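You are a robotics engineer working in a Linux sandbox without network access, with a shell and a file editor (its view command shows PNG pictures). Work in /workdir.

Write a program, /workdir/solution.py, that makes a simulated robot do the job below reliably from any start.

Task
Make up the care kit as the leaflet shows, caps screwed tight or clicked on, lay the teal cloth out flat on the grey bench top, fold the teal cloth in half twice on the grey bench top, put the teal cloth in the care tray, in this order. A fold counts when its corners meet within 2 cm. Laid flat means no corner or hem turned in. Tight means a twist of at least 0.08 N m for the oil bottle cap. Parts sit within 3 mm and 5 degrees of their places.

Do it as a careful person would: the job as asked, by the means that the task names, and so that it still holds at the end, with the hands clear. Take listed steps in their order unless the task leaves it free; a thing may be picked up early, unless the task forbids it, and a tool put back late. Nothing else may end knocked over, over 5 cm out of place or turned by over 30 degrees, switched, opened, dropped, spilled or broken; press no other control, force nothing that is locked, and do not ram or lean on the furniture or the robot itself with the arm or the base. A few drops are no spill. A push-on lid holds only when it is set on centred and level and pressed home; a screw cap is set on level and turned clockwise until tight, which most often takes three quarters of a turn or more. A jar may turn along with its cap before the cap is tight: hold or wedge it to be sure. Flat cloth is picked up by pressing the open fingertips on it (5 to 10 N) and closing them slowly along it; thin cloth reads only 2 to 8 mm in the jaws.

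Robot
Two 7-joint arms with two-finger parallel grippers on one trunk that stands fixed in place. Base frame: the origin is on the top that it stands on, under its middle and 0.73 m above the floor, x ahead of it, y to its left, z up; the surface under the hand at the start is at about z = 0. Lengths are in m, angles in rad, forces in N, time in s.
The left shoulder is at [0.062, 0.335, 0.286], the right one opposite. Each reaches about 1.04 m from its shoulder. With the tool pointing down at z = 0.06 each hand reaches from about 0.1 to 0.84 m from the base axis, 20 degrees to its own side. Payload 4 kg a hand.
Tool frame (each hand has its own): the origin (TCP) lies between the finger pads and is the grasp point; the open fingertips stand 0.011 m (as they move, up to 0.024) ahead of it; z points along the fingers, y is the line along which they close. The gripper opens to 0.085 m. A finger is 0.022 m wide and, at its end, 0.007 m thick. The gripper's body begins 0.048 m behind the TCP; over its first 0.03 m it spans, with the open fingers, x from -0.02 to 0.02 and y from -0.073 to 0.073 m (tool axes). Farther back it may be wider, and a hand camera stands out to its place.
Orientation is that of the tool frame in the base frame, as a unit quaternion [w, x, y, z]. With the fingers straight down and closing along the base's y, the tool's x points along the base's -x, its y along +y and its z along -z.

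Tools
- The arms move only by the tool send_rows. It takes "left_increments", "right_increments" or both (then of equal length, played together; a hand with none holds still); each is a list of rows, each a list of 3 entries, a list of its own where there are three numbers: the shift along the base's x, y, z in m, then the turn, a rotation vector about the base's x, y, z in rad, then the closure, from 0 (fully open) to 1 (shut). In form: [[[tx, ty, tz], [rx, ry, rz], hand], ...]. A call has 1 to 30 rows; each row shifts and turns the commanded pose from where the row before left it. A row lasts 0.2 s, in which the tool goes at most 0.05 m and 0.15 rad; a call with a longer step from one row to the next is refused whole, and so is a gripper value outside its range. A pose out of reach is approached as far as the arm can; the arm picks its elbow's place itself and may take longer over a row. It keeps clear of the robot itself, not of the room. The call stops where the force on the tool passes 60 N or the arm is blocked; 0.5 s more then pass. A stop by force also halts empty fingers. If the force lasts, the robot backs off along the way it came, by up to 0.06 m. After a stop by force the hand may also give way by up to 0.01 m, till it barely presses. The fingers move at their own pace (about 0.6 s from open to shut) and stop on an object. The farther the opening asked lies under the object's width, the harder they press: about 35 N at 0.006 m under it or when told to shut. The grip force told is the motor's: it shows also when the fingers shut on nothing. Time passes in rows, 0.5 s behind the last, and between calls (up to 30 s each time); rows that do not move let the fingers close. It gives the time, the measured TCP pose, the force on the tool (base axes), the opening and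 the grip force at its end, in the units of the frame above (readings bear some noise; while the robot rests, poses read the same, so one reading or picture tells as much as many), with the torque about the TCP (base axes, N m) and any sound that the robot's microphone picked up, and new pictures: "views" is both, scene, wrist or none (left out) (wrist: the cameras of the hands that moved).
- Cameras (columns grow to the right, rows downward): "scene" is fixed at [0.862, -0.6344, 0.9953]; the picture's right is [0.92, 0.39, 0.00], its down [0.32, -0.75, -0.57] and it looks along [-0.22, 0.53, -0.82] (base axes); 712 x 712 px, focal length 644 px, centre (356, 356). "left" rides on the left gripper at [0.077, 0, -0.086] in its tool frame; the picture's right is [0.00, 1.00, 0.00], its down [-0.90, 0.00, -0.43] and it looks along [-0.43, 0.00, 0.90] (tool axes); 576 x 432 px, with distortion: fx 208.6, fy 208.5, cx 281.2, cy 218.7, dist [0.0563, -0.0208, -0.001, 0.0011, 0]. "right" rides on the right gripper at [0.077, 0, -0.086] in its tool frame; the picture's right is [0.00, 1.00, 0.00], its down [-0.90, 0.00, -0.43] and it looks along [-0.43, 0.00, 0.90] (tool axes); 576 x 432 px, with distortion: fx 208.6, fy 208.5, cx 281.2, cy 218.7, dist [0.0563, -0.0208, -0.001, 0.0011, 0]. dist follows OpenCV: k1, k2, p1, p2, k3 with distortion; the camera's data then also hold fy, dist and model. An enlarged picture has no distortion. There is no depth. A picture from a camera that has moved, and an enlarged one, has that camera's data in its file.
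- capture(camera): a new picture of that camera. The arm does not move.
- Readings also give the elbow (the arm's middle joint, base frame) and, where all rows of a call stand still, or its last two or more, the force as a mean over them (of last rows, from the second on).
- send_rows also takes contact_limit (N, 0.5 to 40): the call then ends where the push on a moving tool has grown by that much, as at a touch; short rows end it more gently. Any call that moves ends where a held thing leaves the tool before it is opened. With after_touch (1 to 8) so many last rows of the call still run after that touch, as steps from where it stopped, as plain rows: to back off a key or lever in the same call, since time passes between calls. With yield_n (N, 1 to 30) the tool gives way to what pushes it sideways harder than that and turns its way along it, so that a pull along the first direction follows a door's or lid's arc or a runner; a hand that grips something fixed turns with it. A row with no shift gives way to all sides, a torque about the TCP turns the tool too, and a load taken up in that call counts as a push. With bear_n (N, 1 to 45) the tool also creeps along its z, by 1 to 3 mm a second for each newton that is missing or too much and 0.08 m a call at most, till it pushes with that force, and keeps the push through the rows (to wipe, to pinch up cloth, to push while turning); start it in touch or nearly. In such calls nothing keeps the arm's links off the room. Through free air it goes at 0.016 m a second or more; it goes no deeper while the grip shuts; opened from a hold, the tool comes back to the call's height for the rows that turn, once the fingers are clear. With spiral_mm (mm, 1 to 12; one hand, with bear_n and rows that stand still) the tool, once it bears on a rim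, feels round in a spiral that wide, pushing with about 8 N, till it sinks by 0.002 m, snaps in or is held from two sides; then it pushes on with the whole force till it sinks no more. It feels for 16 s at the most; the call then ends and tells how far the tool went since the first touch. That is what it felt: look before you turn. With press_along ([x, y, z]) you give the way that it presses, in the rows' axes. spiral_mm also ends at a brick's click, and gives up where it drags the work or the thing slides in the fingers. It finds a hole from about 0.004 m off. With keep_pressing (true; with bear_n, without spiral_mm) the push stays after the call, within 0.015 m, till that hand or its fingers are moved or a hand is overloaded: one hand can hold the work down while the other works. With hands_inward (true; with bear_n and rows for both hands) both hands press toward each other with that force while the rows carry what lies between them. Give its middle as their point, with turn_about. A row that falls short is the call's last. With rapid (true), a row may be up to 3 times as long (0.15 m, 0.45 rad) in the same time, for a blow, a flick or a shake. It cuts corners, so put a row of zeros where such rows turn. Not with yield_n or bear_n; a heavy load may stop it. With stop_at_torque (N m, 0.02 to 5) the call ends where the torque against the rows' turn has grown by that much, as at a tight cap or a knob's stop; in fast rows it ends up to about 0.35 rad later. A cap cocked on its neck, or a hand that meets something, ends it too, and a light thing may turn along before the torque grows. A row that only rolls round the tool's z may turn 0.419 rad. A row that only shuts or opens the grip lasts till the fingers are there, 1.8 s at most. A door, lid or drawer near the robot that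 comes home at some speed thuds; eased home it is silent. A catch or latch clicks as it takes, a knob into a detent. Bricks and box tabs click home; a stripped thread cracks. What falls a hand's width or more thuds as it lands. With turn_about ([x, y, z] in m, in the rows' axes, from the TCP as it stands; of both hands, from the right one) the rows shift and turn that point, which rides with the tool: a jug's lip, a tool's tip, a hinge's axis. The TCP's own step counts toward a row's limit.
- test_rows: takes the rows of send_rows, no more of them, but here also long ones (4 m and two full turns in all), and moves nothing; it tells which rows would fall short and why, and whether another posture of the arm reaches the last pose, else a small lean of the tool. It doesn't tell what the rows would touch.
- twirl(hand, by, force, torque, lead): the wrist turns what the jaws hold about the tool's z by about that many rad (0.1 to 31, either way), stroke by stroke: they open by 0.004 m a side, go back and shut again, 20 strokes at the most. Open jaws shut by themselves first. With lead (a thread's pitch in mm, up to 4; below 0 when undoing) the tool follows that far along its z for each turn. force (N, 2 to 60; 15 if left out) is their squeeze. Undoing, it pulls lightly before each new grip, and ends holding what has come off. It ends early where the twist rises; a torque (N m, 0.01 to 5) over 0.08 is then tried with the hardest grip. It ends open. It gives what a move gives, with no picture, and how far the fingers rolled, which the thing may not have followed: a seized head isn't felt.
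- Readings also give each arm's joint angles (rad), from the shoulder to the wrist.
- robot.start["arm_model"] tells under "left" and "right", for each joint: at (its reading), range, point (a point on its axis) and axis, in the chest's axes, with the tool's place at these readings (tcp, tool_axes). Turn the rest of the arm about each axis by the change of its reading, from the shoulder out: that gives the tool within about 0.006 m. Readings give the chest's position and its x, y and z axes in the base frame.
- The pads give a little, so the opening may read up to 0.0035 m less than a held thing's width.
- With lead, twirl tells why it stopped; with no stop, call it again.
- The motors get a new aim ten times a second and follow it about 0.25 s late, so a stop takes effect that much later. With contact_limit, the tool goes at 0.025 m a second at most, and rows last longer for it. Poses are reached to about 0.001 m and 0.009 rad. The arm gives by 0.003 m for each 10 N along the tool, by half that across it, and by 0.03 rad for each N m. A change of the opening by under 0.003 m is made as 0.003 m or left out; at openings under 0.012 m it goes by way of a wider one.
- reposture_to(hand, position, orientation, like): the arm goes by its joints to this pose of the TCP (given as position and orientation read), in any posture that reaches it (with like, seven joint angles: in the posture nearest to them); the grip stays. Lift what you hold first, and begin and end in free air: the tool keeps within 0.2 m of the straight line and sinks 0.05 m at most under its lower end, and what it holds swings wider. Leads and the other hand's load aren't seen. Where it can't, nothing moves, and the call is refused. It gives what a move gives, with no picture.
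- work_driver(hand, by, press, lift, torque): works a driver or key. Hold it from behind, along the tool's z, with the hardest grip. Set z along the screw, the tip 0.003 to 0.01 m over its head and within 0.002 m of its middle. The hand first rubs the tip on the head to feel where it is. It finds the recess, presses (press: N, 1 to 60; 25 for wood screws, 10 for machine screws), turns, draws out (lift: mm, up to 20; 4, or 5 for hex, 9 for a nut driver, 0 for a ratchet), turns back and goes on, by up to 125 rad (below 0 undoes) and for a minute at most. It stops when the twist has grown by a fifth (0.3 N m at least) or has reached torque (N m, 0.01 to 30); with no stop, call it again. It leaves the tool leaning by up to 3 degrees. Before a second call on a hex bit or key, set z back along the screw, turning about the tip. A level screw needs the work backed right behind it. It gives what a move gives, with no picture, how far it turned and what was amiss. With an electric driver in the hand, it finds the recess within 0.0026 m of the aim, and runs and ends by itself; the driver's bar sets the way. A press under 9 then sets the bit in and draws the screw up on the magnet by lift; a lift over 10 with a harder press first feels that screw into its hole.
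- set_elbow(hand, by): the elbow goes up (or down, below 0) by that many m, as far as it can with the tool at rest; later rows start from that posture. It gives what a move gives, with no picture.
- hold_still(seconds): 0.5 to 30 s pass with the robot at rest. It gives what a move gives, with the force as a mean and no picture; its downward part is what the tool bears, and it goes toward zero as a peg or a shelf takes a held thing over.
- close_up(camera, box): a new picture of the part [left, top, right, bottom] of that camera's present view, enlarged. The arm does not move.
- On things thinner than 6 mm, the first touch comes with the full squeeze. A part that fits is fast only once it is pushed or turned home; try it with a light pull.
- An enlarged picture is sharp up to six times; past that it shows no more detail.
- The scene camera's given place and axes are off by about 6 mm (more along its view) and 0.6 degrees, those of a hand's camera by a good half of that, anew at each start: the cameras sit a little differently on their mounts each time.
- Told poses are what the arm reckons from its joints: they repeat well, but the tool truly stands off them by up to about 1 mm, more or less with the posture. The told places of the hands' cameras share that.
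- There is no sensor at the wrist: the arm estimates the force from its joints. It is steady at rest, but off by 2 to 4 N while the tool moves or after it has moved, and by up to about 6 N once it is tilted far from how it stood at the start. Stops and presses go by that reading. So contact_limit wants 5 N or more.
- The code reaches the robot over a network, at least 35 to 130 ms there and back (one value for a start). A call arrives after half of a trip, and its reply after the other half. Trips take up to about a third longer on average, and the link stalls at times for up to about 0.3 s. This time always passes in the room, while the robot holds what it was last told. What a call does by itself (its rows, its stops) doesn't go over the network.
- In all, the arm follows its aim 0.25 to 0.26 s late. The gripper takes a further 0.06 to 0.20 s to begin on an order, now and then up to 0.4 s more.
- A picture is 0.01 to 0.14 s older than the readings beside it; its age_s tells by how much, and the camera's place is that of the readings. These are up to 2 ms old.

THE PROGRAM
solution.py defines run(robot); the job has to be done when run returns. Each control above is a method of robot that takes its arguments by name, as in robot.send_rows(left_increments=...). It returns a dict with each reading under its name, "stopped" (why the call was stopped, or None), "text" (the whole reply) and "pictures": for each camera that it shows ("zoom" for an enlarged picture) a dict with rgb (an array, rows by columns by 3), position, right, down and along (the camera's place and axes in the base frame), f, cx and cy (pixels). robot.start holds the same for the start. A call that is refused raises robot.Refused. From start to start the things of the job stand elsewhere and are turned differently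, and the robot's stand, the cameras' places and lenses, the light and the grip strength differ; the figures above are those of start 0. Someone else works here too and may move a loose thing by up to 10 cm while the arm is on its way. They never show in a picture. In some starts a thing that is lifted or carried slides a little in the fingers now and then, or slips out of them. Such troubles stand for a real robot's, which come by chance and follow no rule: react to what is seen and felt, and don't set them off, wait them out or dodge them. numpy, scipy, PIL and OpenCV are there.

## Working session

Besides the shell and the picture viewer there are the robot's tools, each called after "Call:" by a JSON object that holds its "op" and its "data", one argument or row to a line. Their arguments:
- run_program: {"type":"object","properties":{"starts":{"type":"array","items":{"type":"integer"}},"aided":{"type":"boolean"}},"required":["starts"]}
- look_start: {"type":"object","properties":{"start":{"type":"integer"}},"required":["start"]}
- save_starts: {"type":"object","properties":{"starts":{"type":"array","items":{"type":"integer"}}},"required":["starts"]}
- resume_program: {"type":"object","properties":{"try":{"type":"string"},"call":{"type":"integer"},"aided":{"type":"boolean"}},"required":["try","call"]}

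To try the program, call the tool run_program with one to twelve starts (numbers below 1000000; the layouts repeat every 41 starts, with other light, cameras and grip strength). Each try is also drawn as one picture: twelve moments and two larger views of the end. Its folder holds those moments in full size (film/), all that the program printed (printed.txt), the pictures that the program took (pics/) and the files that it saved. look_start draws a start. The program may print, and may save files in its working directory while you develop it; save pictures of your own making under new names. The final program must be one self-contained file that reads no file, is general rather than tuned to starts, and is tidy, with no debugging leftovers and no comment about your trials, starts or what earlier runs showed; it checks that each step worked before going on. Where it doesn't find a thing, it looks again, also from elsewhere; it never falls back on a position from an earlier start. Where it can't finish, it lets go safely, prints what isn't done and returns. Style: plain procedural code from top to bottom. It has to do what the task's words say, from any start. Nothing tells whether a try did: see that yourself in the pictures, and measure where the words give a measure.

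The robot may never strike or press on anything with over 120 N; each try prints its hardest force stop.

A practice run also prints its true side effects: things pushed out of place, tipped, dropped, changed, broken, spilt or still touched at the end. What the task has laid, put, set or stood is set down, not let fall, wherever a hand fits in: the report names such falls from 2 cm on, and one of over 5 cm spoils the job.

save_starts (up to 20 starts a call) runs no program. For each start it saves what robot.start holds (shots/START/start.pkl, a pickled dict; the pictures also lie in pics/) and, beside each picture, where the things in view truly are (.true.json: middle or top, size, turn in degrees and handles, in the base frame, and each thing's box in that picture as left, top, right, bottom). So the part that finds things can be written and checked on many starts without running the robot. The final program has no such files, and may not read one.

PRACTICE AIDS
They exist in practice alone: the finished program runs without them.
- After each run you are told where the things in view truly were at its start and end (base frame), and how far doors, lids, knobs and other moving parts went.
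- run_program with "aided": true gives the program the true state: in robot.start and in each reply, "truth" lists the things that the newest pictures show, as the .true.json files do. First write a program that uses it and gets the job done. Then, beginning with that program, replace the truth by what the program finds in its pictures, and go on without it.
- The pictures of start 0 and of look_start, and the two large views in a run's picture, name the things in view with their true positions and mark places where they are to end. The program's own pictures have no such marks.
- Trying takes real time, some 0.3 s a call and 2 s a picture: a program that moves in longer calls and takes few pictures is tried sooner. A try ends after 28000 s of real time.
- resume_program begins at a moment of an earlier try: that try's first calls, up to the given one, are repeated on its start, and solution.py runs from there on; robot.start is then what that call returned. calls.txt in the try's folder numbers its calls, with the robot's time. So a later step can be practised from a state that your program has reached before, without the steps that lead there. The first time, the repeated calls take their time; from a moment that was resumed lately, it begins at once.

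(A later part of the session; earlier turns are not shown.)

View /workdir/tmp/m1.png

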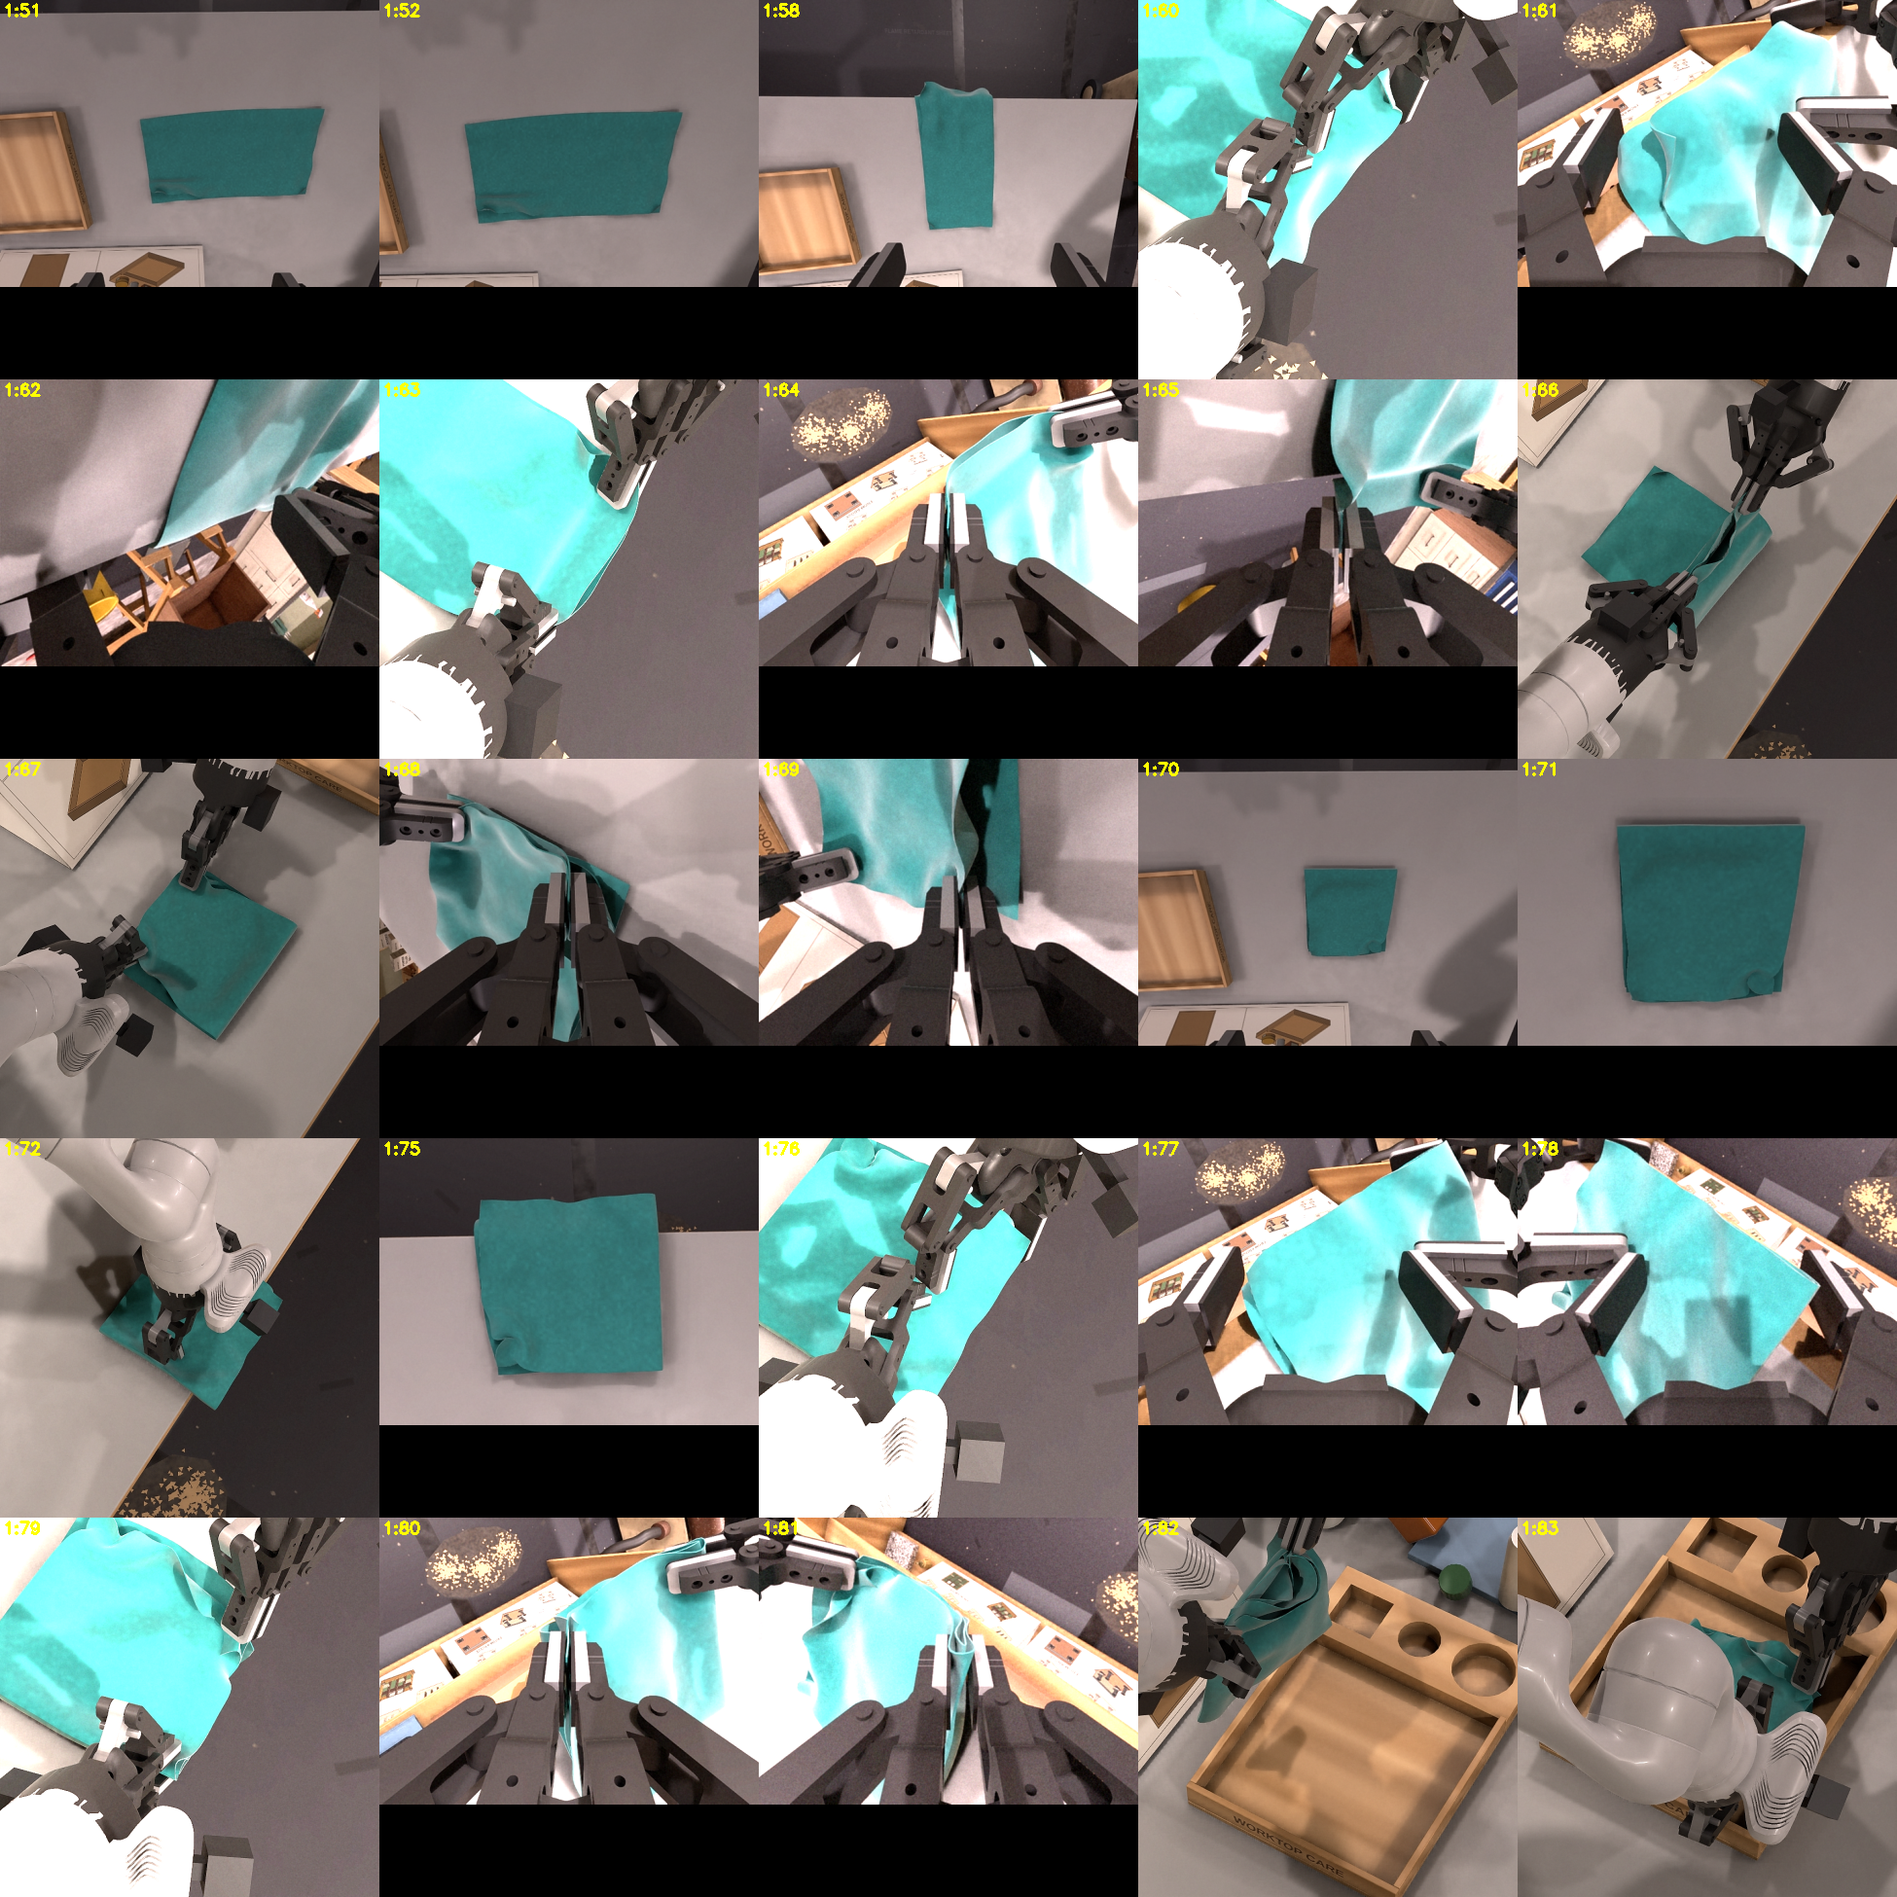

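View /workdir/tmp/m.png

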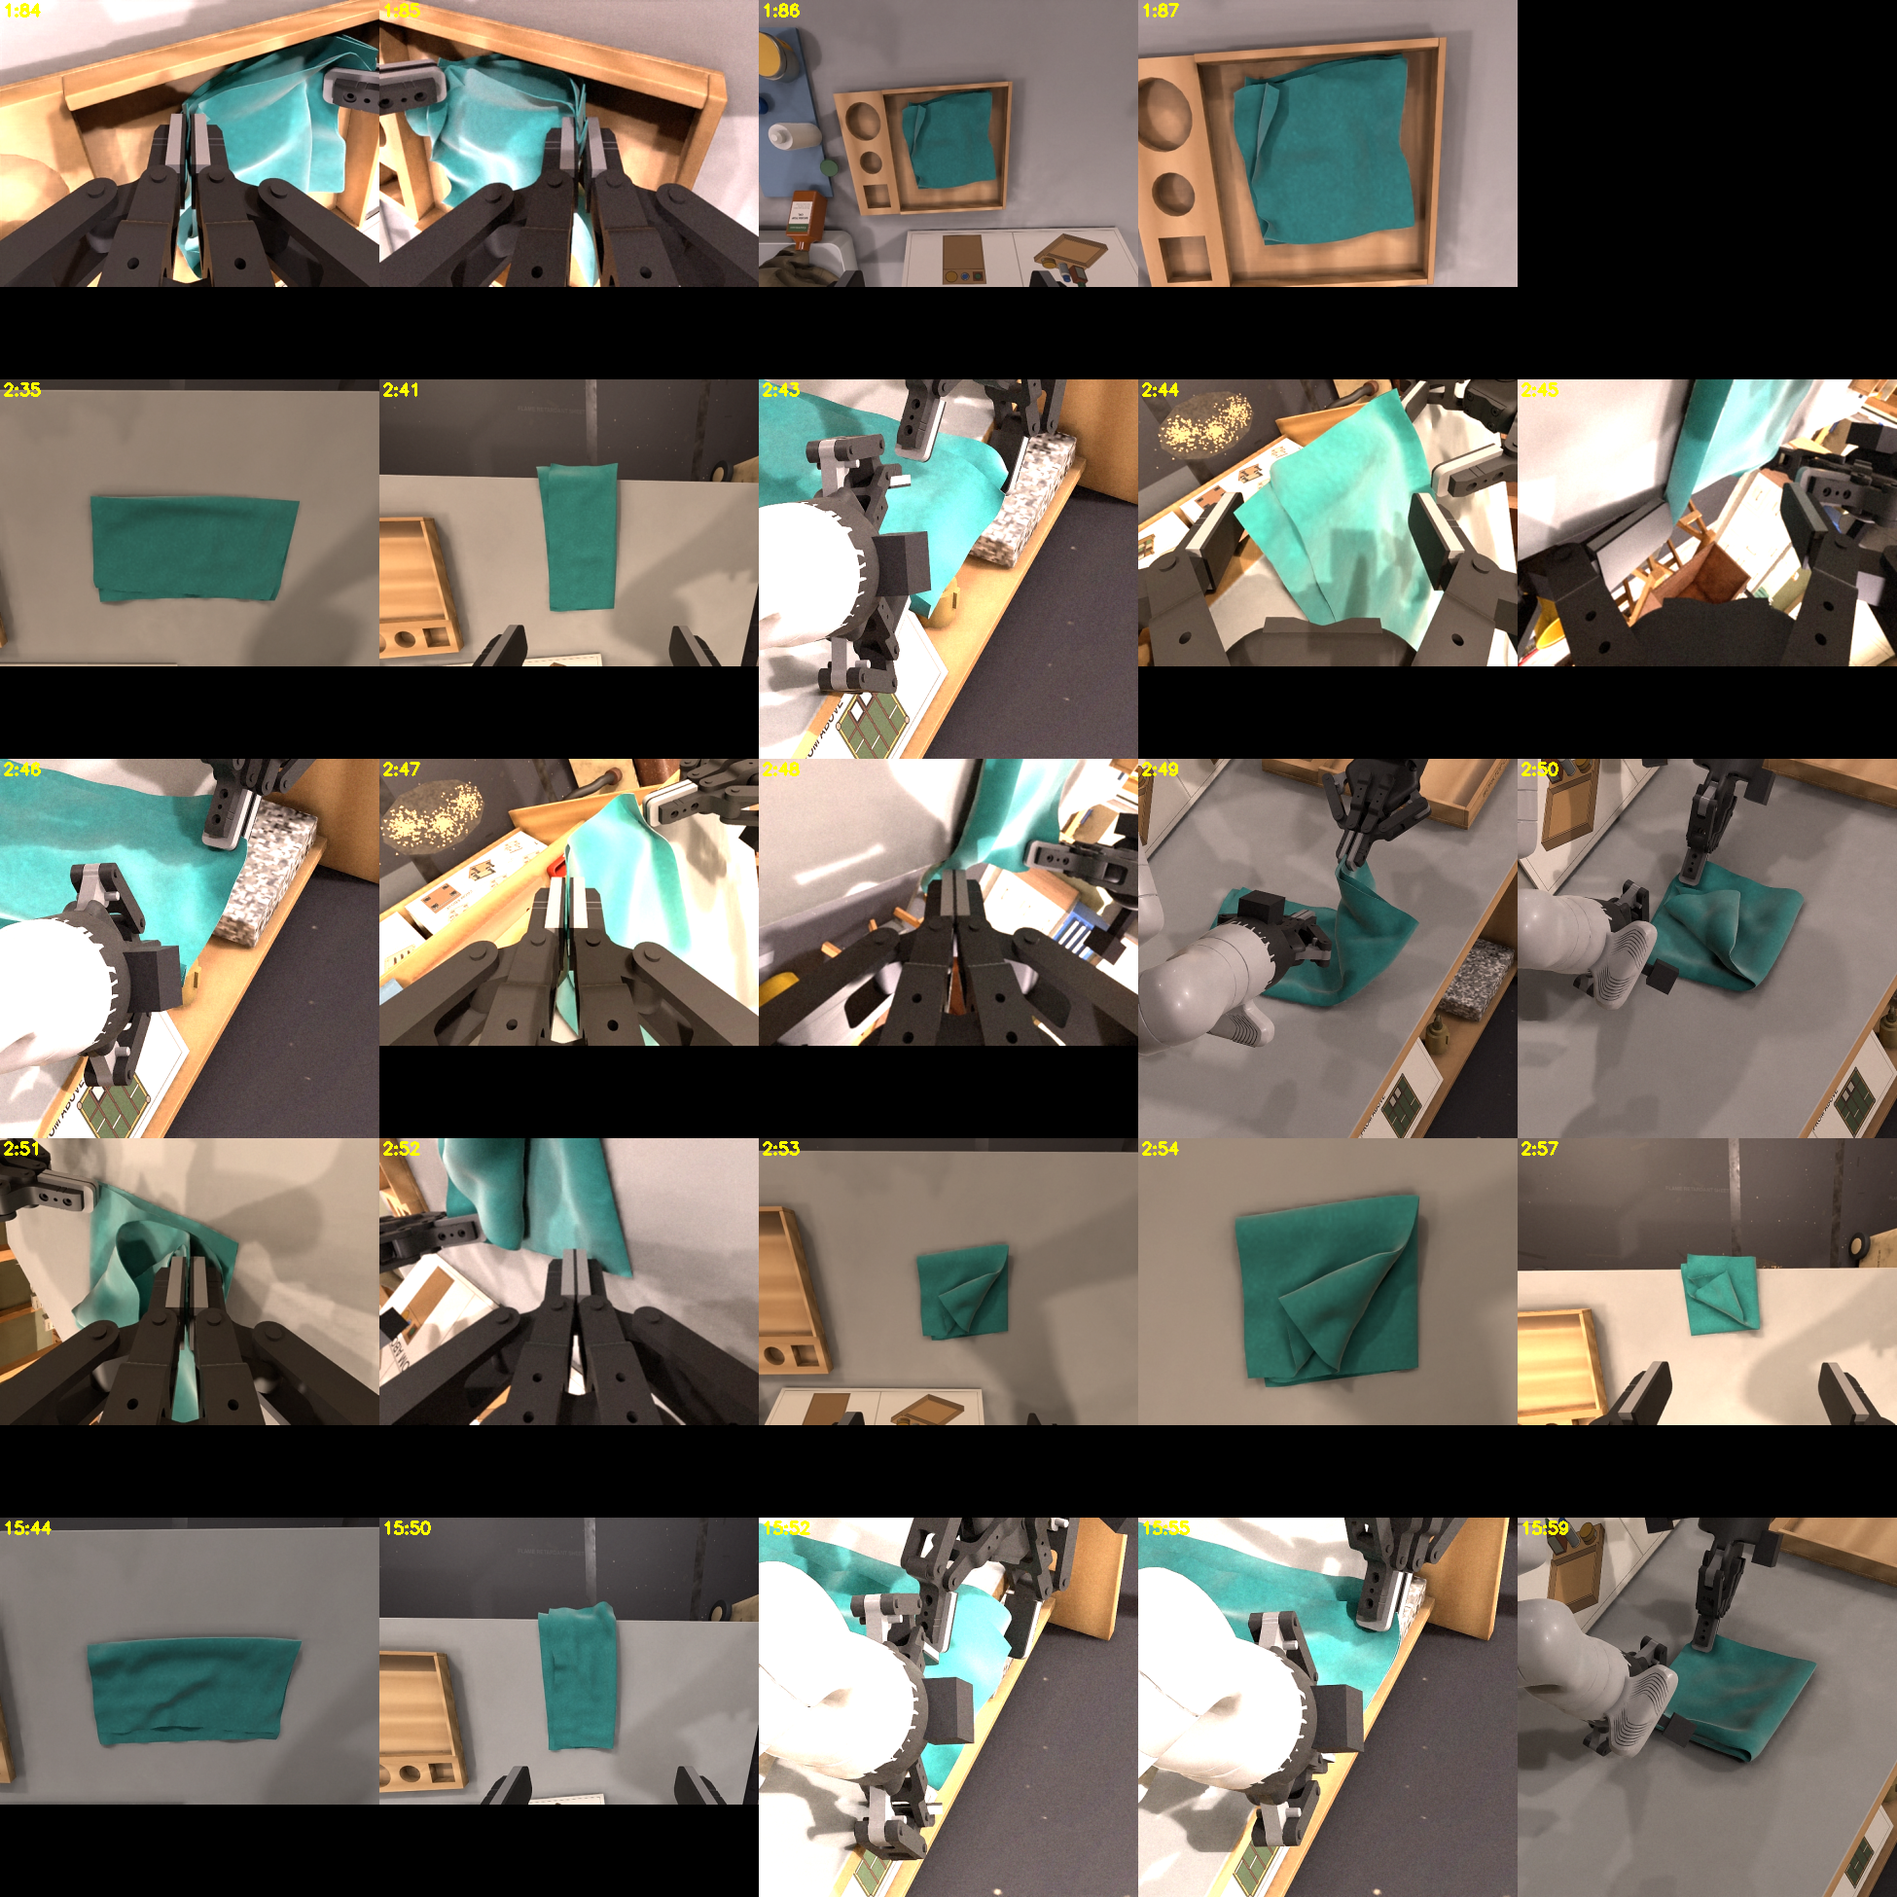

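```bash
cd /workdir && for r in 019 029 031; do echo run $r; for d in runs/${r}_start*; do echo -n "$(basename $d) $(grep -E '^  mv' $d/log.txt | tail -1 | cut -d' ' -f4,5) flat@$(awk '/^  mv/{l=$2" "$3} /TRUTH.* flat /{print l; exit}' $d/log.txt) $(stat -c %y $d/log.txt | cut -c12-19); "; done; echo; done; sed -n 1,140p src/bb_kit.py
```

```text
run 019
019_start1 t=350.6 w=819 flat@ 21:19:50; 019_start10 t=351.5 w=780 flat@ 21:19:18; 019_start12 t=334.8 w=798 flat@ 21:18:38; 019_start16 t=481.8 w=1189 flat@ 21:25:13; 019_start29 t=400.7 w=998 flat@ 21:22:04; 019_start3 t=304.2 w=720 flat@ 21:17:26; 019_start4 t=308.4 w=738 flat@ 21:17:44; 019_start5 t=339.3 w=789 flat@ 21:18:34; 
run 029
029_start0 t=654.2 w=2780 flat@ 02:35:11; 029_start1 t=515.2 w=2616 flat@ 02:31:46; 029_start10 t=532.8 w=2562 flat@ 02:30:51; 029_start12 t=494.3 w=2477 flat@ 02:29:24; 029_start13 t=502.5 w=2549 flat@ 02:30:39; 029_start15 t=390.0 w=1868 flat@ 02:19:55; 029_start2 t=576.0 w=2707 flat@ 02:33:16; 029_start4 t=623.2 w=2768 flat@ 02:34:59; 029_start6 t=705.2 w=2619 flat@ 02:32:30; 029_start7 t=674.0 w=2870 flat@ 02:36:38; 029_start8 t=618.7 w=2642 flat@ 02:32:48; 029_start9 t=571.8 w=2618 flat@ 02:31:46; 
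run 031
031_start0 t=220.5 w=719 flat@t=177.2 w=589 03:19:49; 031_start1 t=550.6 w=2000 flat@t=396.2 w=1443 03:40:29; 031_start10 t=341.2 w=1534 flat@ 03:33:35; 031_start12 t=353.8 w=1475 flat@ 03:32:34; 031_start13 t=353.1 w=1500 flat@t=309.6 w=1386 03:32:04; 031_start15 t=417.3 w=1514 flat@t=264.1 w=1109 03:33:05; 031_start2 t=320.6 w=1157 flat@t=168.8 w=626 03:26:22; 031_start3 t=353.4 w=1408 flat@t=178.3 w=724 03:30:33; 031_start4 t=344.8 w=1478 flat@ 03:32:44; 031_start6 t=571.1 w=1969 flat@t=434.3 w=1563 03:40:56; 031_start7 t=284.8 w=1062 flat@t=192.1 w=757 03:24:45; 031_start9 t=291.4 w=1054 flat@t=244.4 w=920 03:24:45; 


# ---------------------------------------------------------------- keeping clear

LOW = {OIL: 0.056, SOAP: 0.046, TIN: 0.0205, OIL_CAP: 0.003, SOAP_CAP: 0.004, LID: 0.0025}
BITE_OF = {OIL: 0.012, SOAP: 0.012, TIN: 0.007, OIL_CAP: 0.007, SOAP_CAP: 0.007, LID: 0.006}
BEARS_AT = {OIL: 0.006, SOAP: 0.006, TIN: 0.006, OIL_CAP: 0.0085, SOAP_CAP: 0.005, LID: 0.005}


def hand_points(gap):
    """Points on the fingers, the gripper's body, its camera and the wrist, in the tool's frame."""
    tip, half = reach_of_tips(gap), gap / 2
    fingers = [(x, s * (half + y), tip - back)
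               for back, wide, thick in ((0, 0.011, 0.007), (0.012, 0.011, 0.012), (0.024, 0.011, 0.014), (0.036, 0.014, 0.024),
                                         (0.048, 0.02, 0.034))
               for x in (-wide, 0, wide) for y in (0, thick) for s in (-1, 1)]
    body = [(x, y, z) for x in (-0.02, 0.02) for y in np.linspace(-0.073, 0.073, 9) for z in (-0.048, -0.075)]
    camera = block((55, 80, 102), (-17, 17), (-73, -110)), block((50, 78), (-48, -16, 16, 48), (-130, -170))
    wrist = rings((-80, 43), (-130, 47), (-190, 48), (-250, 48), (-320, 60))[::4]
    return np.vstack([fingers, body, *camera, wrist])


def off_box(points, c, R, low, high):
    q = (points - c) @ R
    out = np.maximum(vec(*low) - q, q - vec(*high))
    return np.linalg.norm(np.maximum(out, 0), axis=-1) + np.minimum(out.max(-1), 0)


def room(points, but=()):
    """The least distance from these points to anything that stands on the bench or beside it."""
    level = np.eye(3)
    boxes = [(0 * EZ, level, (0, 0.4, 0), (0.367, 0.77, 0.062)), (0 * EZ, level, (0, 0.42, 0), (0.345, 0.75, 0.13)),
             (vec(0.358, 0, 0), rot(-0.63 * EY), (-0.1, -0.11, 0), (0, 0.38, 0.34)),
             (0 * EZ, level, (0.69, 0.65, 0.28), (0.9, 0.9, 0.34))]
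    if "board" in S and "board" not in but:
        boxes.append((*S["board"], (-0.125, -0.065, 0), (0.125, 0.065, 0.008)))
    if "tray" not in but:
        boxes += [(*S["tray"], low / 1000, high / 1000) for low, high in (
            (vec(-99, 59, 0), vec(99, 135, 24.4)), (vec(-99, -135, 0), vec(99, 59, 6)), (vec(-99, -135, 0), vec(-93, 59, 30)),
            (vec(93, -135, 0), vec(99, 59, 30)), (vec(-99, -135, 0), vec(99, -129, 30)))]
    gaps = [off_box(points, *box).min() for box in boxes] + [points[..., 2].min() + 0.004 * ("bench" in but)]
    for name, (c, R) in S["things"].items():
        if name not in but:
            q, r = (points - c) @ R, RADIUS[name]
            if name != OIL:
                q = np.stack([np.hypot(q[..., 0], q[..., 1]), 0 * q[..., 0], q[..., 2]], -1)
            gaps.append(off_box(q, 0 * EZ, level, (-r, -r, 0), (r, r, HEIGHT[name])).min())
    return min(gaps)


def strain(h, p, R):
    """0 for a pose that is easy to reach, 1 at the edge of the reach."""
    span = arm_span(h, p, R)
    return max(0, (span - 0.66) / 0.055, (0.36 - span) / 0.07) ** 2


def travel(p, R, gap=None):
    """Takes the left hand to a pose by the lowest way that passes clear, going round things while it carries a part."""
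    start, R0, load = S["left"]["aim"], S["left"]["aim_R"], S["held"]
    points, stops = hand_points(max(S["left"]["gap"], gap or 0)), []
    if load:
        points = np.vstack([points, S["grip"][0] + np.vstack(PIECES[load])[::3] @ S["grip"][1].T])
        stops = [c + far * heading(a) for c, far in ((p, 0.08), ((start + p) / 2, 0.09)) for a in np.arange(8) * np.pi / 4]
        stops = [q for q in stops if 0.41 < q[0] < 0.68 and (in_compartment(q) or S["tray"][0][1] < q[1] < 0.66)]
    turning, ways = 0.3 * roll_along("left", [(p, R)])[1][0], []
    for z, stop, turn_at in itertools.product(np.arange(min(start[2], p[2]), 0.33, 0.012), [p] + stops, (1, 3)):
        high = max(z, p[2])
        corners = np.array([start, at(start, max(z, start[2])), at(stop, high if stop is p else z), at(stop, high), at(p, high), p])
        lengths = np.linalg.norm(np.diff(corners, axis=0), axis=1)
        lengths[turn_at] = max(lengths[turn_at], turning)
        ways.append((lengths @ (corners[1:, 2] + corners[:-1, 2]), corners[1:], [R0] * turn_at + [R] * (5 - turn_at)))
    for _, corners, axes in sorted(ways, key=lambda way: way[0]):
        legs = [{"left": (q, leaned("left", q, A) if q[2] > p[2] else A, gap), "speed": 0.18} for q, A in zip(corners, axes)]
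        swept = rows_for(legs[:1] + [dict(leg, speed=0.08) for leg in legs[1:4]])["left"][len(rows_for(legs[:1])["left"]) - 1:]
        if room(np.array([q + points @ A.T for q, A, _ in swept]), [load]) > 0.011:
            break
    trace("WAY", corners[:4])
    return done(move(*[part for leg in legs for part in (leg, {})][:-1]))


# ---------------------------------------------------------------- looking for the parts

def look_round(h, centre, stations, radius):
    """Pictures of a spot from places round it, taken in the order that suits the wrist."""
    if abs(wrap(yaw_of(S[h]["R"]) - stations[-1][3])) < abs(wrap(yaw_of(S[h]["R"]) - stations[0][3])):
        stations = stations[::-1]
    views = []
    if S[h]["p"][2] < 0.2:
        go(h, at(S[h]["p"], 0.22), down(yaw_of(S[h]["R"])) if S[h]["p"][2] > 0.12 else None)
    for x, y, z, yaw in stations:
        p = hand_for_eye(h, centre + vec(x, y, z), down(yaw))
        go(h, p, leaned(h, p, down(yaw)), None if S["held"] else OPEN)
        views.append(snap(h, centre, radius, 0.0))
    return views


def look_over_goods(shift):
    stations = ((-0.1, 0, 0.4, 0), (-0.02, 0.15, 0.4, -np.pi / 2), (0.07, 0, 0.4, -np.pi), (-0.02, -0.16, 0.4, -1.5 * np.pi))
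    return look_round("left", GOODS + shift * EY, stations, 0.28)


def calibrate_left():
    """Finds the tray, and from its edges as seen from far and near the camera's true place on the hand."""
    for shift in (0, -0.16, 0.08):
        views = look_over_goods(shift)
        set_white(views)
        if find_tray(views, np.zeros(6)):
            near = [(*(0.04 * heading(yaw))[:2], 0.22, yaw) for yaw in (-0.25 * np.pi, -0.75 * np.pi, -1.25 * np.pi)]
            views += look_round("left", S["tray"][0], near, 0.18)
            if keep_tray(*fit_tray(*S["tray"], views, S["left"]["mount"])):
                return
    raise Failed("the tray was not found")


def off_seat(name):
    """How far a part is beside its place, how far above it, and how far it leans."""
    c, R = S["things"][name]
    off = middle_of(name, c, R) - middle_of(name, *seat_of(name))
    return norm(off[:2]), off[2], np.arccos(min(R[2, 2], 1))


def is_home(name):
    beside, above, lean = off_seat(name)
    return beside < 0.003 and abs(above) < 0.002 and lean < 0.08 + 0.06 * (name in CLOSES)


def survey():
    """Finds the tray, the board and the parts anew, and looks again from elsewhere while something is missing."""
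    missing = ["tray"]
    for shift in (0, 0.08, -0.16, -0.4):
        views = look_over_goods(shift)
        if "tray" in missing:
            if not find_tray(views):
                continue
            board = rectangle(views, "board", 0.008)
            if board:
                S["board"] = board[0], rot(EZ * board[1])
            missing = [name for name in (LID, OIL_CAP, SOAP_CAP, OIL, TIN, SOAP) if name != S["held"]]
        for name in missing:
            capped = any(CLOSES.get(cap) == name and off_seat(cap)[0] < 0.015 for cap in S["things"])
```

```bash
cd /workdir && cat mockf.py; cat mock.py | head -60; cat exp/k2.py; sed -n 140,466p src/bb_kit.py
```

```text
import sys,os,glob,numpy as np,time
from mock import *
src=open('/workdir/solution.py').read()
os.makedirs('tmp/mock',exist_ok=True); os.system('rm -f tmp/mock/*'); os.chdir('tmp/mock')
G={}; exec(compile(src,'solution.py','exec'),G)
S=G['S']; vec=G['vec']
pics=[f for f in sorted(glob.glob('/workdir/runs/026_start%s/v*.pkl'%sys.argv[2])) if pickle.load(open(f,'rb'))['camera']!='scene'][7:]
robot=Mock(9,pics); G['dev_begin'](robot)
S['tray']=(vec(0.54,0.29,0),G['rot'](vec(0,0,float(sys.argv[1]))))
S['things']={n:G['seat_of'](n) for n in G['NAMES']}
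S['left']['white']=np.array([120,120,120.]); S['trailing']=G['EY']
v=G['snap']('left',vec(.5,0,0),.3,0.0); G['set_white']([v]); robot.k=0
S['sid']=int(sys.argv[2])
t=time.time()
def rect(c,a,b,yaw):
    K=[c+G['rot'](vec(0,0,yaw))@vec(x*a/2,y*b/2,0) for x,y in((1,1),(-1,1),(-1,-1),(1,-1))]
    return np.vstack([np.linspace(p,q,int(np.linalg.norm(q-p)*1000),endpoint=False) for p,q in zip(K,K[1:]+K[:1])])
m=G['free_middle'](); EX,EY,EZ=np.eye(3)
G['TRUTH'].setdefault('teal cloth',dict(own_corners=[[.77,0,-.01]]*4,lies_open=1,top_z=0))
seq=[rect(vec(.627,-.11,0),.293,.293,.02),rect(vec(.555,-.11,0),.148,.293,.02),rect(vec(.546,-.06,0),.293,.148,.02),rect(vec(.627,-.06,0),.293,.148,.02),rect(vec(.555,-.06,0),.148,.148,.02),rect(vec(.70,-.04,0),.148,.148,.02),rect(vec(.58,.29,0),.148,.148,.02)]
look=G['look_at_cloth']
def fake(*a):
    look(); return seq.pop(0)
G['look_at_cloth']=fake
G['chain'](rect(m,.293,.293,0.05)); print(time.time()-t)
os.system('grep -E "^(SLIDE|CLAMP|FOLD |STOW)" log.txt | cut -c1-400')
import sys,os,pickle,glob,numpy as np,runpy
from scipy.spatial.transform import Rotation as Ro
from tools import *
class Mock:
    class Refused(Exception): pass
    def __init__(s,n,pics):
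        s.start=start(n); s.r={k:v for k,v in s.start.items() if k not in('pictures','arm_model')}; s.pics=pics; s.k=0; s.r['text']='chest axes\n'
    def send_rows(s,left_increments=None,right_increments=None,**o):
        for h,rows in (('left',left_increments),('right',right_increments)):
            if not rows: continue
            assert len(rows)<=30
            p=np.array(s.r[h+'_position']); w,x,y,z=s.r[h+'_orientation']; R=Ro.from_quat([x,y,z,w])
            for t,r,g in rows:
                assert np.linalg.norm(t)<=0.0501*(3 if o.get('rapid') else 1) and np.linalg.norm(r)<=0.1501*3,(t,r)
                p=p+t; R=Ro.from_rotvec(r)*R
            x,y,z,w=R.as_quat(); s.r[h+'_position']=p.tolist(); s.r[h+'_orientation']=[w,x,y,z]; s.r[h+'_finger_gap']=max(0.0019,0.085*(1-g)); s.r[h+'_grip_force']=10.0 if g>0.96 else 0.0
        s.r['clock']+=1; s.r['stopped']=None
        return dict(s.r)
    def capture(s,camera): return dict(s.r)
    def test_rows(s,**o): return {'text':'every row is in reach','stopped':None}
    def close_up(s,camera,box):
        f=s.pics[s.k%len(s.pics)]; s.k+=camera!='scene'; v=pickle.load(open(f,'rb'))
        pic=dict(rgb=rd(f[:-3]+'png'),position=v['told_p'],right=v['told_R'][:,0],down=v['told_R'][:,1],along=v['told_R'][:,2],f=v['f'],cx=v['cx'],cy=v['cy'])
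        return dict(s.r,pictures={'zoom':pic})
if __name__=='__main__':
    pics=[os.path.abspath(f) for f in sys.argv[1:]]
    os.makedirs('tmp/mock',exist_ok=True); os.system('rm -f tmp/mock/*'); os.chdir('tmp/mock')
    runpy.run_path('/workdir/solution.py')['run'](Mock(9,pics))
def run(robot):
    dev_begin(robot)
    try: ready_arms(); make_kit()
    except Failed as e: log('FAILED',e); print('FAILED',e)
    for k,t in TRUTH.items():
        if k in TN.values() or k=='care tray': log('END',t)
            capped = any(CLOSES.get(cap) == name and off_seat(cap)[0] < 0.015 for cap in S["things"])
            if not (capped and name in S["placed"]):
                find_part(name, views)
        missing = [name for name in missing if name not in S["things"]]
        if not missing:
            break
    trace("survey")
    if missing:
        raise Failed("not found: " + ", ".join(missing))
    S["placed"] = [name for name in S["placed"] if is_home(name)]


def follow(name):
    """Looks whether a loose part is still where it was, and takes its place anew from close by."""
    c, R = S["things"][name]
    v = snap("left", middle_of(name, c, R), 0.5 * np.hypot(HEIGHT[name], 2 * RADIUS[name]) + 0.012)
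    upright = R[2, 2] > 0.9999
    loose = (0.004, 0.004, 1e-4, 1e-3, 1e-3, 0.1) if upright else (0.001, 0.001, 0.001, 0.01, 0.01, 0.02)
    c1, R1, merit = fit_part(name, c, R, [v], (0.004, 0.003, 0.002, 0.001, 0.001), loose)
    trace("FOLLOW", name, merit, 1000 * (c1 - c), np.degrees(rotvec(R1 @ R.T)))
    S["things"][name] = c1, R1
    return merit > 0.7


# ---------------------------------------------------------------- making up the kit

def grasp_on(name, side, lean, low, short):
    """The tool's pose in a part's own frame."""
    R = down(side, lean)
    hold = low + BITE_OF[name] * np.cos(lean) + 0.011 * abs(np.sin(lean))
    bite = BITE_OF[name]
    if abs(lean) > 1:
        hold, bite = (low - 0.008 if name in (OIL, SOAP) else HEIGHT[name] / 2), 0.007
    return hold * EZ - (reach_of_tips(2 * RADIUS[name]) - bite + short) * R[:, 2], R


def tool_for(c, R):
    """The tool's pose that brings the part in the hand to the pose c, R."""
    axes = R @ S["grip"][1].T
    return c - axes @ S["grip"][0], axes


def ways_to_set(name, grasp, aside, before=()):
    """Poses for a part held in this grasp, on its seat or aside in the tray's compartment, the easiest first."""
    points, ways = grasp[0] + hand_points(2 * RADIUS[name] + 0.008) @ grasp[1].T, []
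    stance = np.eye(3)
    if aside and grasp[1][2, 2] > -0.6:
        up = -unit(grasp[1][:, 2] * (1, 1, 0))
        stance = np.array([-EZ, np.cross(up, -EZ), up])
    for yaw in np.arange(0, 2 * np.pi, np.pi / 2 if name == OIL and not aside else np.pi / 12):
        c, R = seat_of(name)[0], S["tray"][1] @ rot(EZ * yaw) @ stance
        if aside:
            c = S["tray"][0] + S["tray"][1] @ vec(0, -0.04, 0.006) - at(R[:, 2], 0) * HEIGHT[name] / 2
            c = c + EZ * RADIUS[name] * (R[2, 2] < 0.5)
        p, axes = c + R @ grasp[0], R @ grasp[1]
        clear = room(c + points @ R.T, (name, "tray", CLOSES.get(name)))
        most, turns = roll_along("left", [*before, (p, axes)])
        cost = 3 * strain("left", p + 0.035 * EZ, axes) + 300 * max(0, 0.012 - clear) + 0.06 * sum(turns) + 2 * max(0, most - 2.6)
        if aside:
            cost += 2 + (R[2, 2] < 0.5) * (5 + 3 * strain("left", c + 0.04 * (EZ + R[:, 2]), frame(-R[:, 2] - EZ, np.cross(R[:, 2], EZ))))
        elif name in CLOSES:
            cost += 0.5 * (axes[:, 1] @ S["tray"][1][:, 0]) ** 2 + 20 * max(0, 0.9 + axes[2, 2])
        else:
            cost += 0.9 * min(1, 3 * abs(np.sin(yaw) if name == OIL else wrap(yaw)))
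        ways.append((cost, c, R))
    return sorted(ways, key=lambda way: way[0])


def ways_to_take(name):
    """Grasps that keep clear of all else, each with its cost and the opening to come in with."""
    c, R = S["things"][name]
    width, ways = 2 * RADIUS[name], []
    mine = [name, CLOSES.get(name)] if off_seat(name)[0] < 0.02 else [name]
    sides = np.arange(4) * np.pi / 2 if name == OIL else bearing(np.cross(R[2], EZ)) + np.arange(24) * np.pi / 12
    lows = (LOW[name], LOW[name] - 0.02) if name in (OIL, SOAP) else (LOW[name],)
    leans = np.radians([0, 12, -12, 24, -24, 36, -36, 48, -48, 90, -90, 132, -132])
    for lean, side, low in itertools.product(leans, sides, lows):
        axes = R @ down(side, lean)
        tilt = np.arccos(min(-axes[2, 2], 1))
        if tilt > 0.96 or (low < LOW[name] and abs(lean) < 0.8):
            continue
        for short, slack in ((0, 0.02), (0, 0.009), (0.003, 0.02), (0.003, 0.009)):
            grasp = grasp_on(name, side, lean, low, short)
            p = c + R @ grasp[0]
            points = p + np.vstack([hand_points(width + slack), hand_points(width)[:60]]) @ axes.T
            clear = min(room(points, (*mine, "bench", "board")), room(points - 0.04 * axes[:, 2], mine), room(points, mine) + 0.004)
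            if clear > 0.001:
                cost = min(lean ** 2 + 1.2 * abs(lean), 1.7) + 0.7 * tilt ** 2 + 0.7 * axes[2, 1] ** 2 + 150 * short + 20 * (LOW[name] - low)
                cost += 3 * strain("left", p - 0.06 * axes[:, 2], axes) + 500 * max(0, 0.006 - clear) + 20 * max(0, 0.02 - clear)
                ways.append((cost + 20 * (0.02 - slack), grasp, width + slack))
            if clear > 0.005:
                break
    return sorted(ways, key=lambda way: way[0])


def plan_grasp(name):
    """The grasp and opening that suit both taking a part and setting it down; and whether it has to go aside first."""
    c, R = S["things"][name]
    plans = []
    for cost, grasp, gap in ways_to_take(name):
        if len(plans) > 8 and cost > min(plan[0] for plan in plans):
            break
        pose = c + R @ grasp[0], R @ grasp[1]
        for aside in (False, True) if grasp[1][2, 2] < -0.6 else (True,):
            futile = aside and in_compartment(c) and abs(R[2, 2] - (grasp[1][2, 2] < -0.6)) < 0.05
            plans.append((cost + 4 * futile + ways_to_set(name, grasp, aside, [pose])[0][0], grasp, gap, aside, pose))
    for cost, grasp, gap, aside, (p, axes) in sorted(plans, key=lambda plan: plan[0])[:8]:
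        if reachable({"left": (p - 0.06 * axes[:, 2], axes)}, {"left": (p,)}):
            trace("PLAN", name, cost, np.degrees(np.arccos(-grasp[1][2, 2])), gap, aside, axes[:, 2], np.degrees(yaw_of(axes)))
            return grasp, gap, aside
    raise Failed("there is no way to take the " + name)


def holding(name):
    return abs(S["left"]["gap"] - 2 * RADIUS[name] + 0.002) < 0.005


def let_go(name, by=0.075):
    """Opens the left hand a little and draws it back along its fingers."""
    go("left", gap=2 * RADIUS[name] + 0.01)
    go("left", S["left"]["p"] - by * S["left"]["R"][:, 2], speed=0.15)
    S["held"] = None


def take(name, grasp, gap):
    depth = ((np.vstack(PIECES[name]) - grasp[0]) @ -grasp[1][:, 2]).max()
    for back in (depth + 0.085, depth + 0.04, 0):
        c, R = S["things"][name]
        axes = R @ grasp[1]
        p = c + R @ grasp[0] - back * axes[:, 2]
        if back > depth + 0.05:
            arrived = travel(p, leaned("left", p, axes), gap)
        else:
            arrived = done(go("left", p, axes, speed=0.15 if back else 0.1))
        if not arrived or (back and not follow(name)):
            go("left", S["left"]["p"] - 0.05 * S["left"]["R"][:, 2])
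            return False
    go("left", gap=0.0)
    trace("GRIP", name, S["left"]["gap"], S["left"]["force"])
    if not holding(name):
        let_go(name)
        return False
    p, axes = S["left"]["p"], S["left"]["R"]
    own = frame(axes.T @ R[:, 2] * (1, 0, 1), grasp[1][1])
    height = (p - c) @ R[:, 2]
    S["grip"] = axes.T @ (c + R[:, 2] * height - p) * (1, 0, 1) - own[:, 2] * height, own
    S["held"] = name
    del S["things"][name]
    return True


def in_hand():
    return S["left"]["p"] + S["left"]["R"] @ S["grip"][0], S["left"]["R"] @ S["grip"][1]


def check_grip(name):
    """Looks how the part sits in the fingers; only a clear slide is let change more than its sideways place."""
    c, R = in_hand()
    v = snap("left", middle_of(name, c, R), 0.5 * np.hypot(HEIGHT[name], 2 * RADIUS[name]) + 0.012)
    across = abs(R.T @ S["left"]["R"][:, 1]) * (1, 1, 0)
    fine = (0.003, 0.002, 0.001, 0.0007)
    near = fit_part(name, c, R, [v], (0.004, *fine), (0.003, 0.003, 0.0003, 1e-5, 1e-5, 0.005))
    loose = (*(0.008 - 0.006 * across), *(0.005 + 0.15 * across))
    free = max((fit_part(name, c - drop * EZ, R, [v], (0.006, 0.004, *fine), loose) for drop in (0, 0.006, 0.012)), key=lambda t: t[2])
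    shift = norm(middle_of(name, *free[:2]) - middle_of(name, *near[:2]))
    tilt = HEIGHT[name] * norm(free[1][:, 2] - R[:, 2])
    slid = free[2] > near[2] + 0.2 and max(shift, tilt) > 0.003
    trace("INHAND", name, near[2], 1000 * (near[0] - c), free[2], 1000 * (free[0] - c), np.degrees(rotvec(free[1] @ R.T)), slid)
    c, R, _ = free if slid else near
    trace("img", "hand", drawn(v, name, c, R))
    S["grip"] = S["left"]["R"].T @ (c - S["left"]["p"]), S["left"]["R"].T @ R


def steer(c, R):
    """Brings the part in the hand to a pose, making up for what the arm falls short by."""
    p, axes = tool_for(c, R)
    left = S["left"]
    go("left", left["aim"] + p - left["p"], axes @ left["R"].T @ left["aim_R"], speed=0.1)


def best_way(name, aside):
    return ways_to_set(name, (-S["grip"][1].T @ S["grip"][0], S["grip"][1].T), aside)[0][1:]


def set_aside(name):
    """Sets the part in the hand down in the tray's compartment, from where it can be taken anew."""
    c, R = best_way(name, True)
    if travel(*tool_for(c + 0.035 * EZ, R)):
        go("left", S["left"]["aim"] - 0.045 * EZ, contact_limit=6)
    S["things"][name] = in_hand()
    let_go(name)


def push_down(force, rows=8, **options):
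    """Pushes straight down with a force for a while, and eases off again."""
    move({"left": (), "rows": rows}, bear_n=force, press_along=[0, 0, -1], **options)
    go("left", S["left"]["p"] + EZ * 0.00025 * max(S["left"]["force"][2], 0))
    resync("left")


def clicked():
    return "snap" in S["heard"] or "click" in S["heard"]


def set_in(name):
    """Carries the part in the hand to its place and lowers it till it bears; tells whether it went in."""
    own = S["tray"][1].T @ best_way(name, False)[1]
    depth = SUNK.get(name, RIM - 0.006)

    def above(height):
        return seat_of(name)[0] + EZ * (depth + height), S["tray"][1] @ own

    def went_in():
        trace("DEPTH", name, 1000 * (in_hand()[0] - seat_of(name)[0]))
        return in_hand()[0][2] - seat_of(name)[0][2] < BEARS_AT[name] or clicked()

    if not travel(*tool_for(*above(0.018))) or not holding(name):
        return False
    check_grip(name)
    S["things"][name] = in_hand()
    v = snap("left", at(seat_of(name)[0], RIM), 0.11, 0.0)
    old=S["tray"][0]
    seen = keep_tray(*fit(tray_edges, *S["tray"], [v], (0.004, 0.003, 0.002, 0.001, 0.0007), (0.005, 0.005, 0.0003, 1e-4, 1e-4, 0.03)))
    trace("MOVED", 1000*(S["tray"][0]-old))
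    del S["things"][name]
    if not seen:
        survey()
        return False
    for height in (0.005, 0.003):
        steer(*above(height))
    trace("AIM", 1000 * (in_hand()[0] - above(height)[0]), np.degrees(rotvec(in_hand()[1] @ above(0)[1].T)))
    S["heard"] = ""
    go("left", S["left"]["aim"] - EZ * (depth + 0.006), contact_limit=8)
    if holding(name) and not went_in():
        push_down(10, 2, spiral_mm=2.5)
    if holding(name) and not went_in():
        go("left", S["left"]["p"] + 0.02 * EZ, speed=0.1)
        return False
    return holding(name)


def press_home(name):
    """Presses a cap that sits on its container home with the shut fingertips."""
    top = seat_of(name)[0] + EZ * (HEIGHT[name] + reach_of_tips(0))
    if not travel(top + 0.015 * EZ, down(yaw_of(S["left"]["R"])), 0.0):
        return False
    S["heard"] = ""
    go("left", top - 0.004 * EZ, contact_limit=6)
    for force in (20, 36):
        if not clicked():
            push_down(force)
    height = S["left"]["p"][2] - top[2]
    trace("PRESS", name, clicked(), 1000 * height)
    go("left", S["left"]["p"] + 0.04 * EZ)
    return clicked() or height < 0.001


def screw_tight():
    """Takes the oil bottle's cap from straight above and turns it till the twist rises."""
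    cap = middle_of(OIL_CAP, *S["things"][OIL_CAP])
    p = cap + EZ * (grasp_on(OIL_CAP, 0, 0, LOW[OIL_CAP], 0)[0][2] - HEIGHT[OIL_CAP] / 2)
    R, gap = down(yaw_of(S["left"]["R"])), 2 * RADIUS[OIL_CAP] + 0.01
    if norm(S["left"]["p"] - p) > 0.03 and not travel(p + 0.04 * EZ, R, gap):
        return False
    go("left", p, R, gap, speed=0.1)
    to_go = 2 * np.pi * off_seat(OIL_CAP)[1] / 0.003
    for by in (float(np.clip(to_go, 1.5, 11.5)), 1.5, 1.5, 1.5, 1.5, 1.5):
        reply = note(S["robot"].twirl(hand="left", by=by, force=20, torque=0.13, lead=3))
        resync("left")
        S["left"]["grip"] = closure(S["left"]["gap"])
        trace("TWIRL", reply["fingers rolled"], reply["stopped"], S["left"]["p"])
        if reply["stopped"]:
            break
    let_go(OIL_CAP)
    return "twist" in (reply["stopped"] or "")


def put_in_place(name):
    """One go at a part; tells whether it felt as it should."""
    beside, above, lean = off_seat(name)
    if name in CLOSES and beside < 0.003 and above < BEARS_AT[name] and lean < 0.14:
        return screw_tight() if name == OIL_CAP else press_home(name)
    grasp, gap, aside = plan_grasp(name)
    if not take(name, grasp, gap):
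        return False
    if aside or not any(holding(name) and set_in(name) for _ in range(3)):
        set_aside(name) if holding(name) else let_go(name)
        return False
    S["things"][name] = in_hand()
    if name == OIL_CAP:
        S["things"][name] = at(seat_of(name)[0], min(in_hand()[0][2], seat_of(name)[0][2] + 0.006)), seat_of(name)[1]
        go("left", gap=2 * RADIUS[name] + 0.01)
        return screw_tight()
    if name in CLOSES and not clicked():
        push_down(17)
    let_go(name)
    return name not in CLOSES or clicked() or press_home(name)


def by_joints(h):
    """Takes an arm by its joints to an easy posture on its own side."""
    x, y, z, w = Rotation.from_matrix(down(-np.pi)).as_quat()
    try:
        note(S["robot"].reposture_to(hand=h, position=[0.5, 0.42 * SIDE_OF[h], 0.33], orientation=[w, x, y, z],
                                     like=[0.4, 0.4, 0.5, 1.5, -0.2, 1.3, 0.3]))
    except S["robot"].Refused as refusal:
        trace("REFUSED", str(refusal))
    resync(h)


def ready_arms():
    move({h: (at(S[h]["p"], 0.33), None, OPEN) for h in HANDS}, {"right": (vec(0.45, -0.22, 0.33), down(-np.pi / 2))})
    if abs(S["left"]["q"][0] - 0.5) > 0.8 or S["left"]["q"][6] > 0:
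        by_joints("left")


def make_kit():
    """Stands the containers in their pockets and closes them; each part counts once it is both felt and seen home."""
    calibrate_left()
    for _ in range(24):
        survey()
        todo = [name for name in (TIN, OIL, SOAP, OIL_CAP, SOAP_CAP, LID) if name not in S["placed"]]
        if not todo:
            return
        if put_in_place(todo[0]):
            S["placed"].append(todo[0])
    raise Failed("not in place: " + ", ".join(todo))
```

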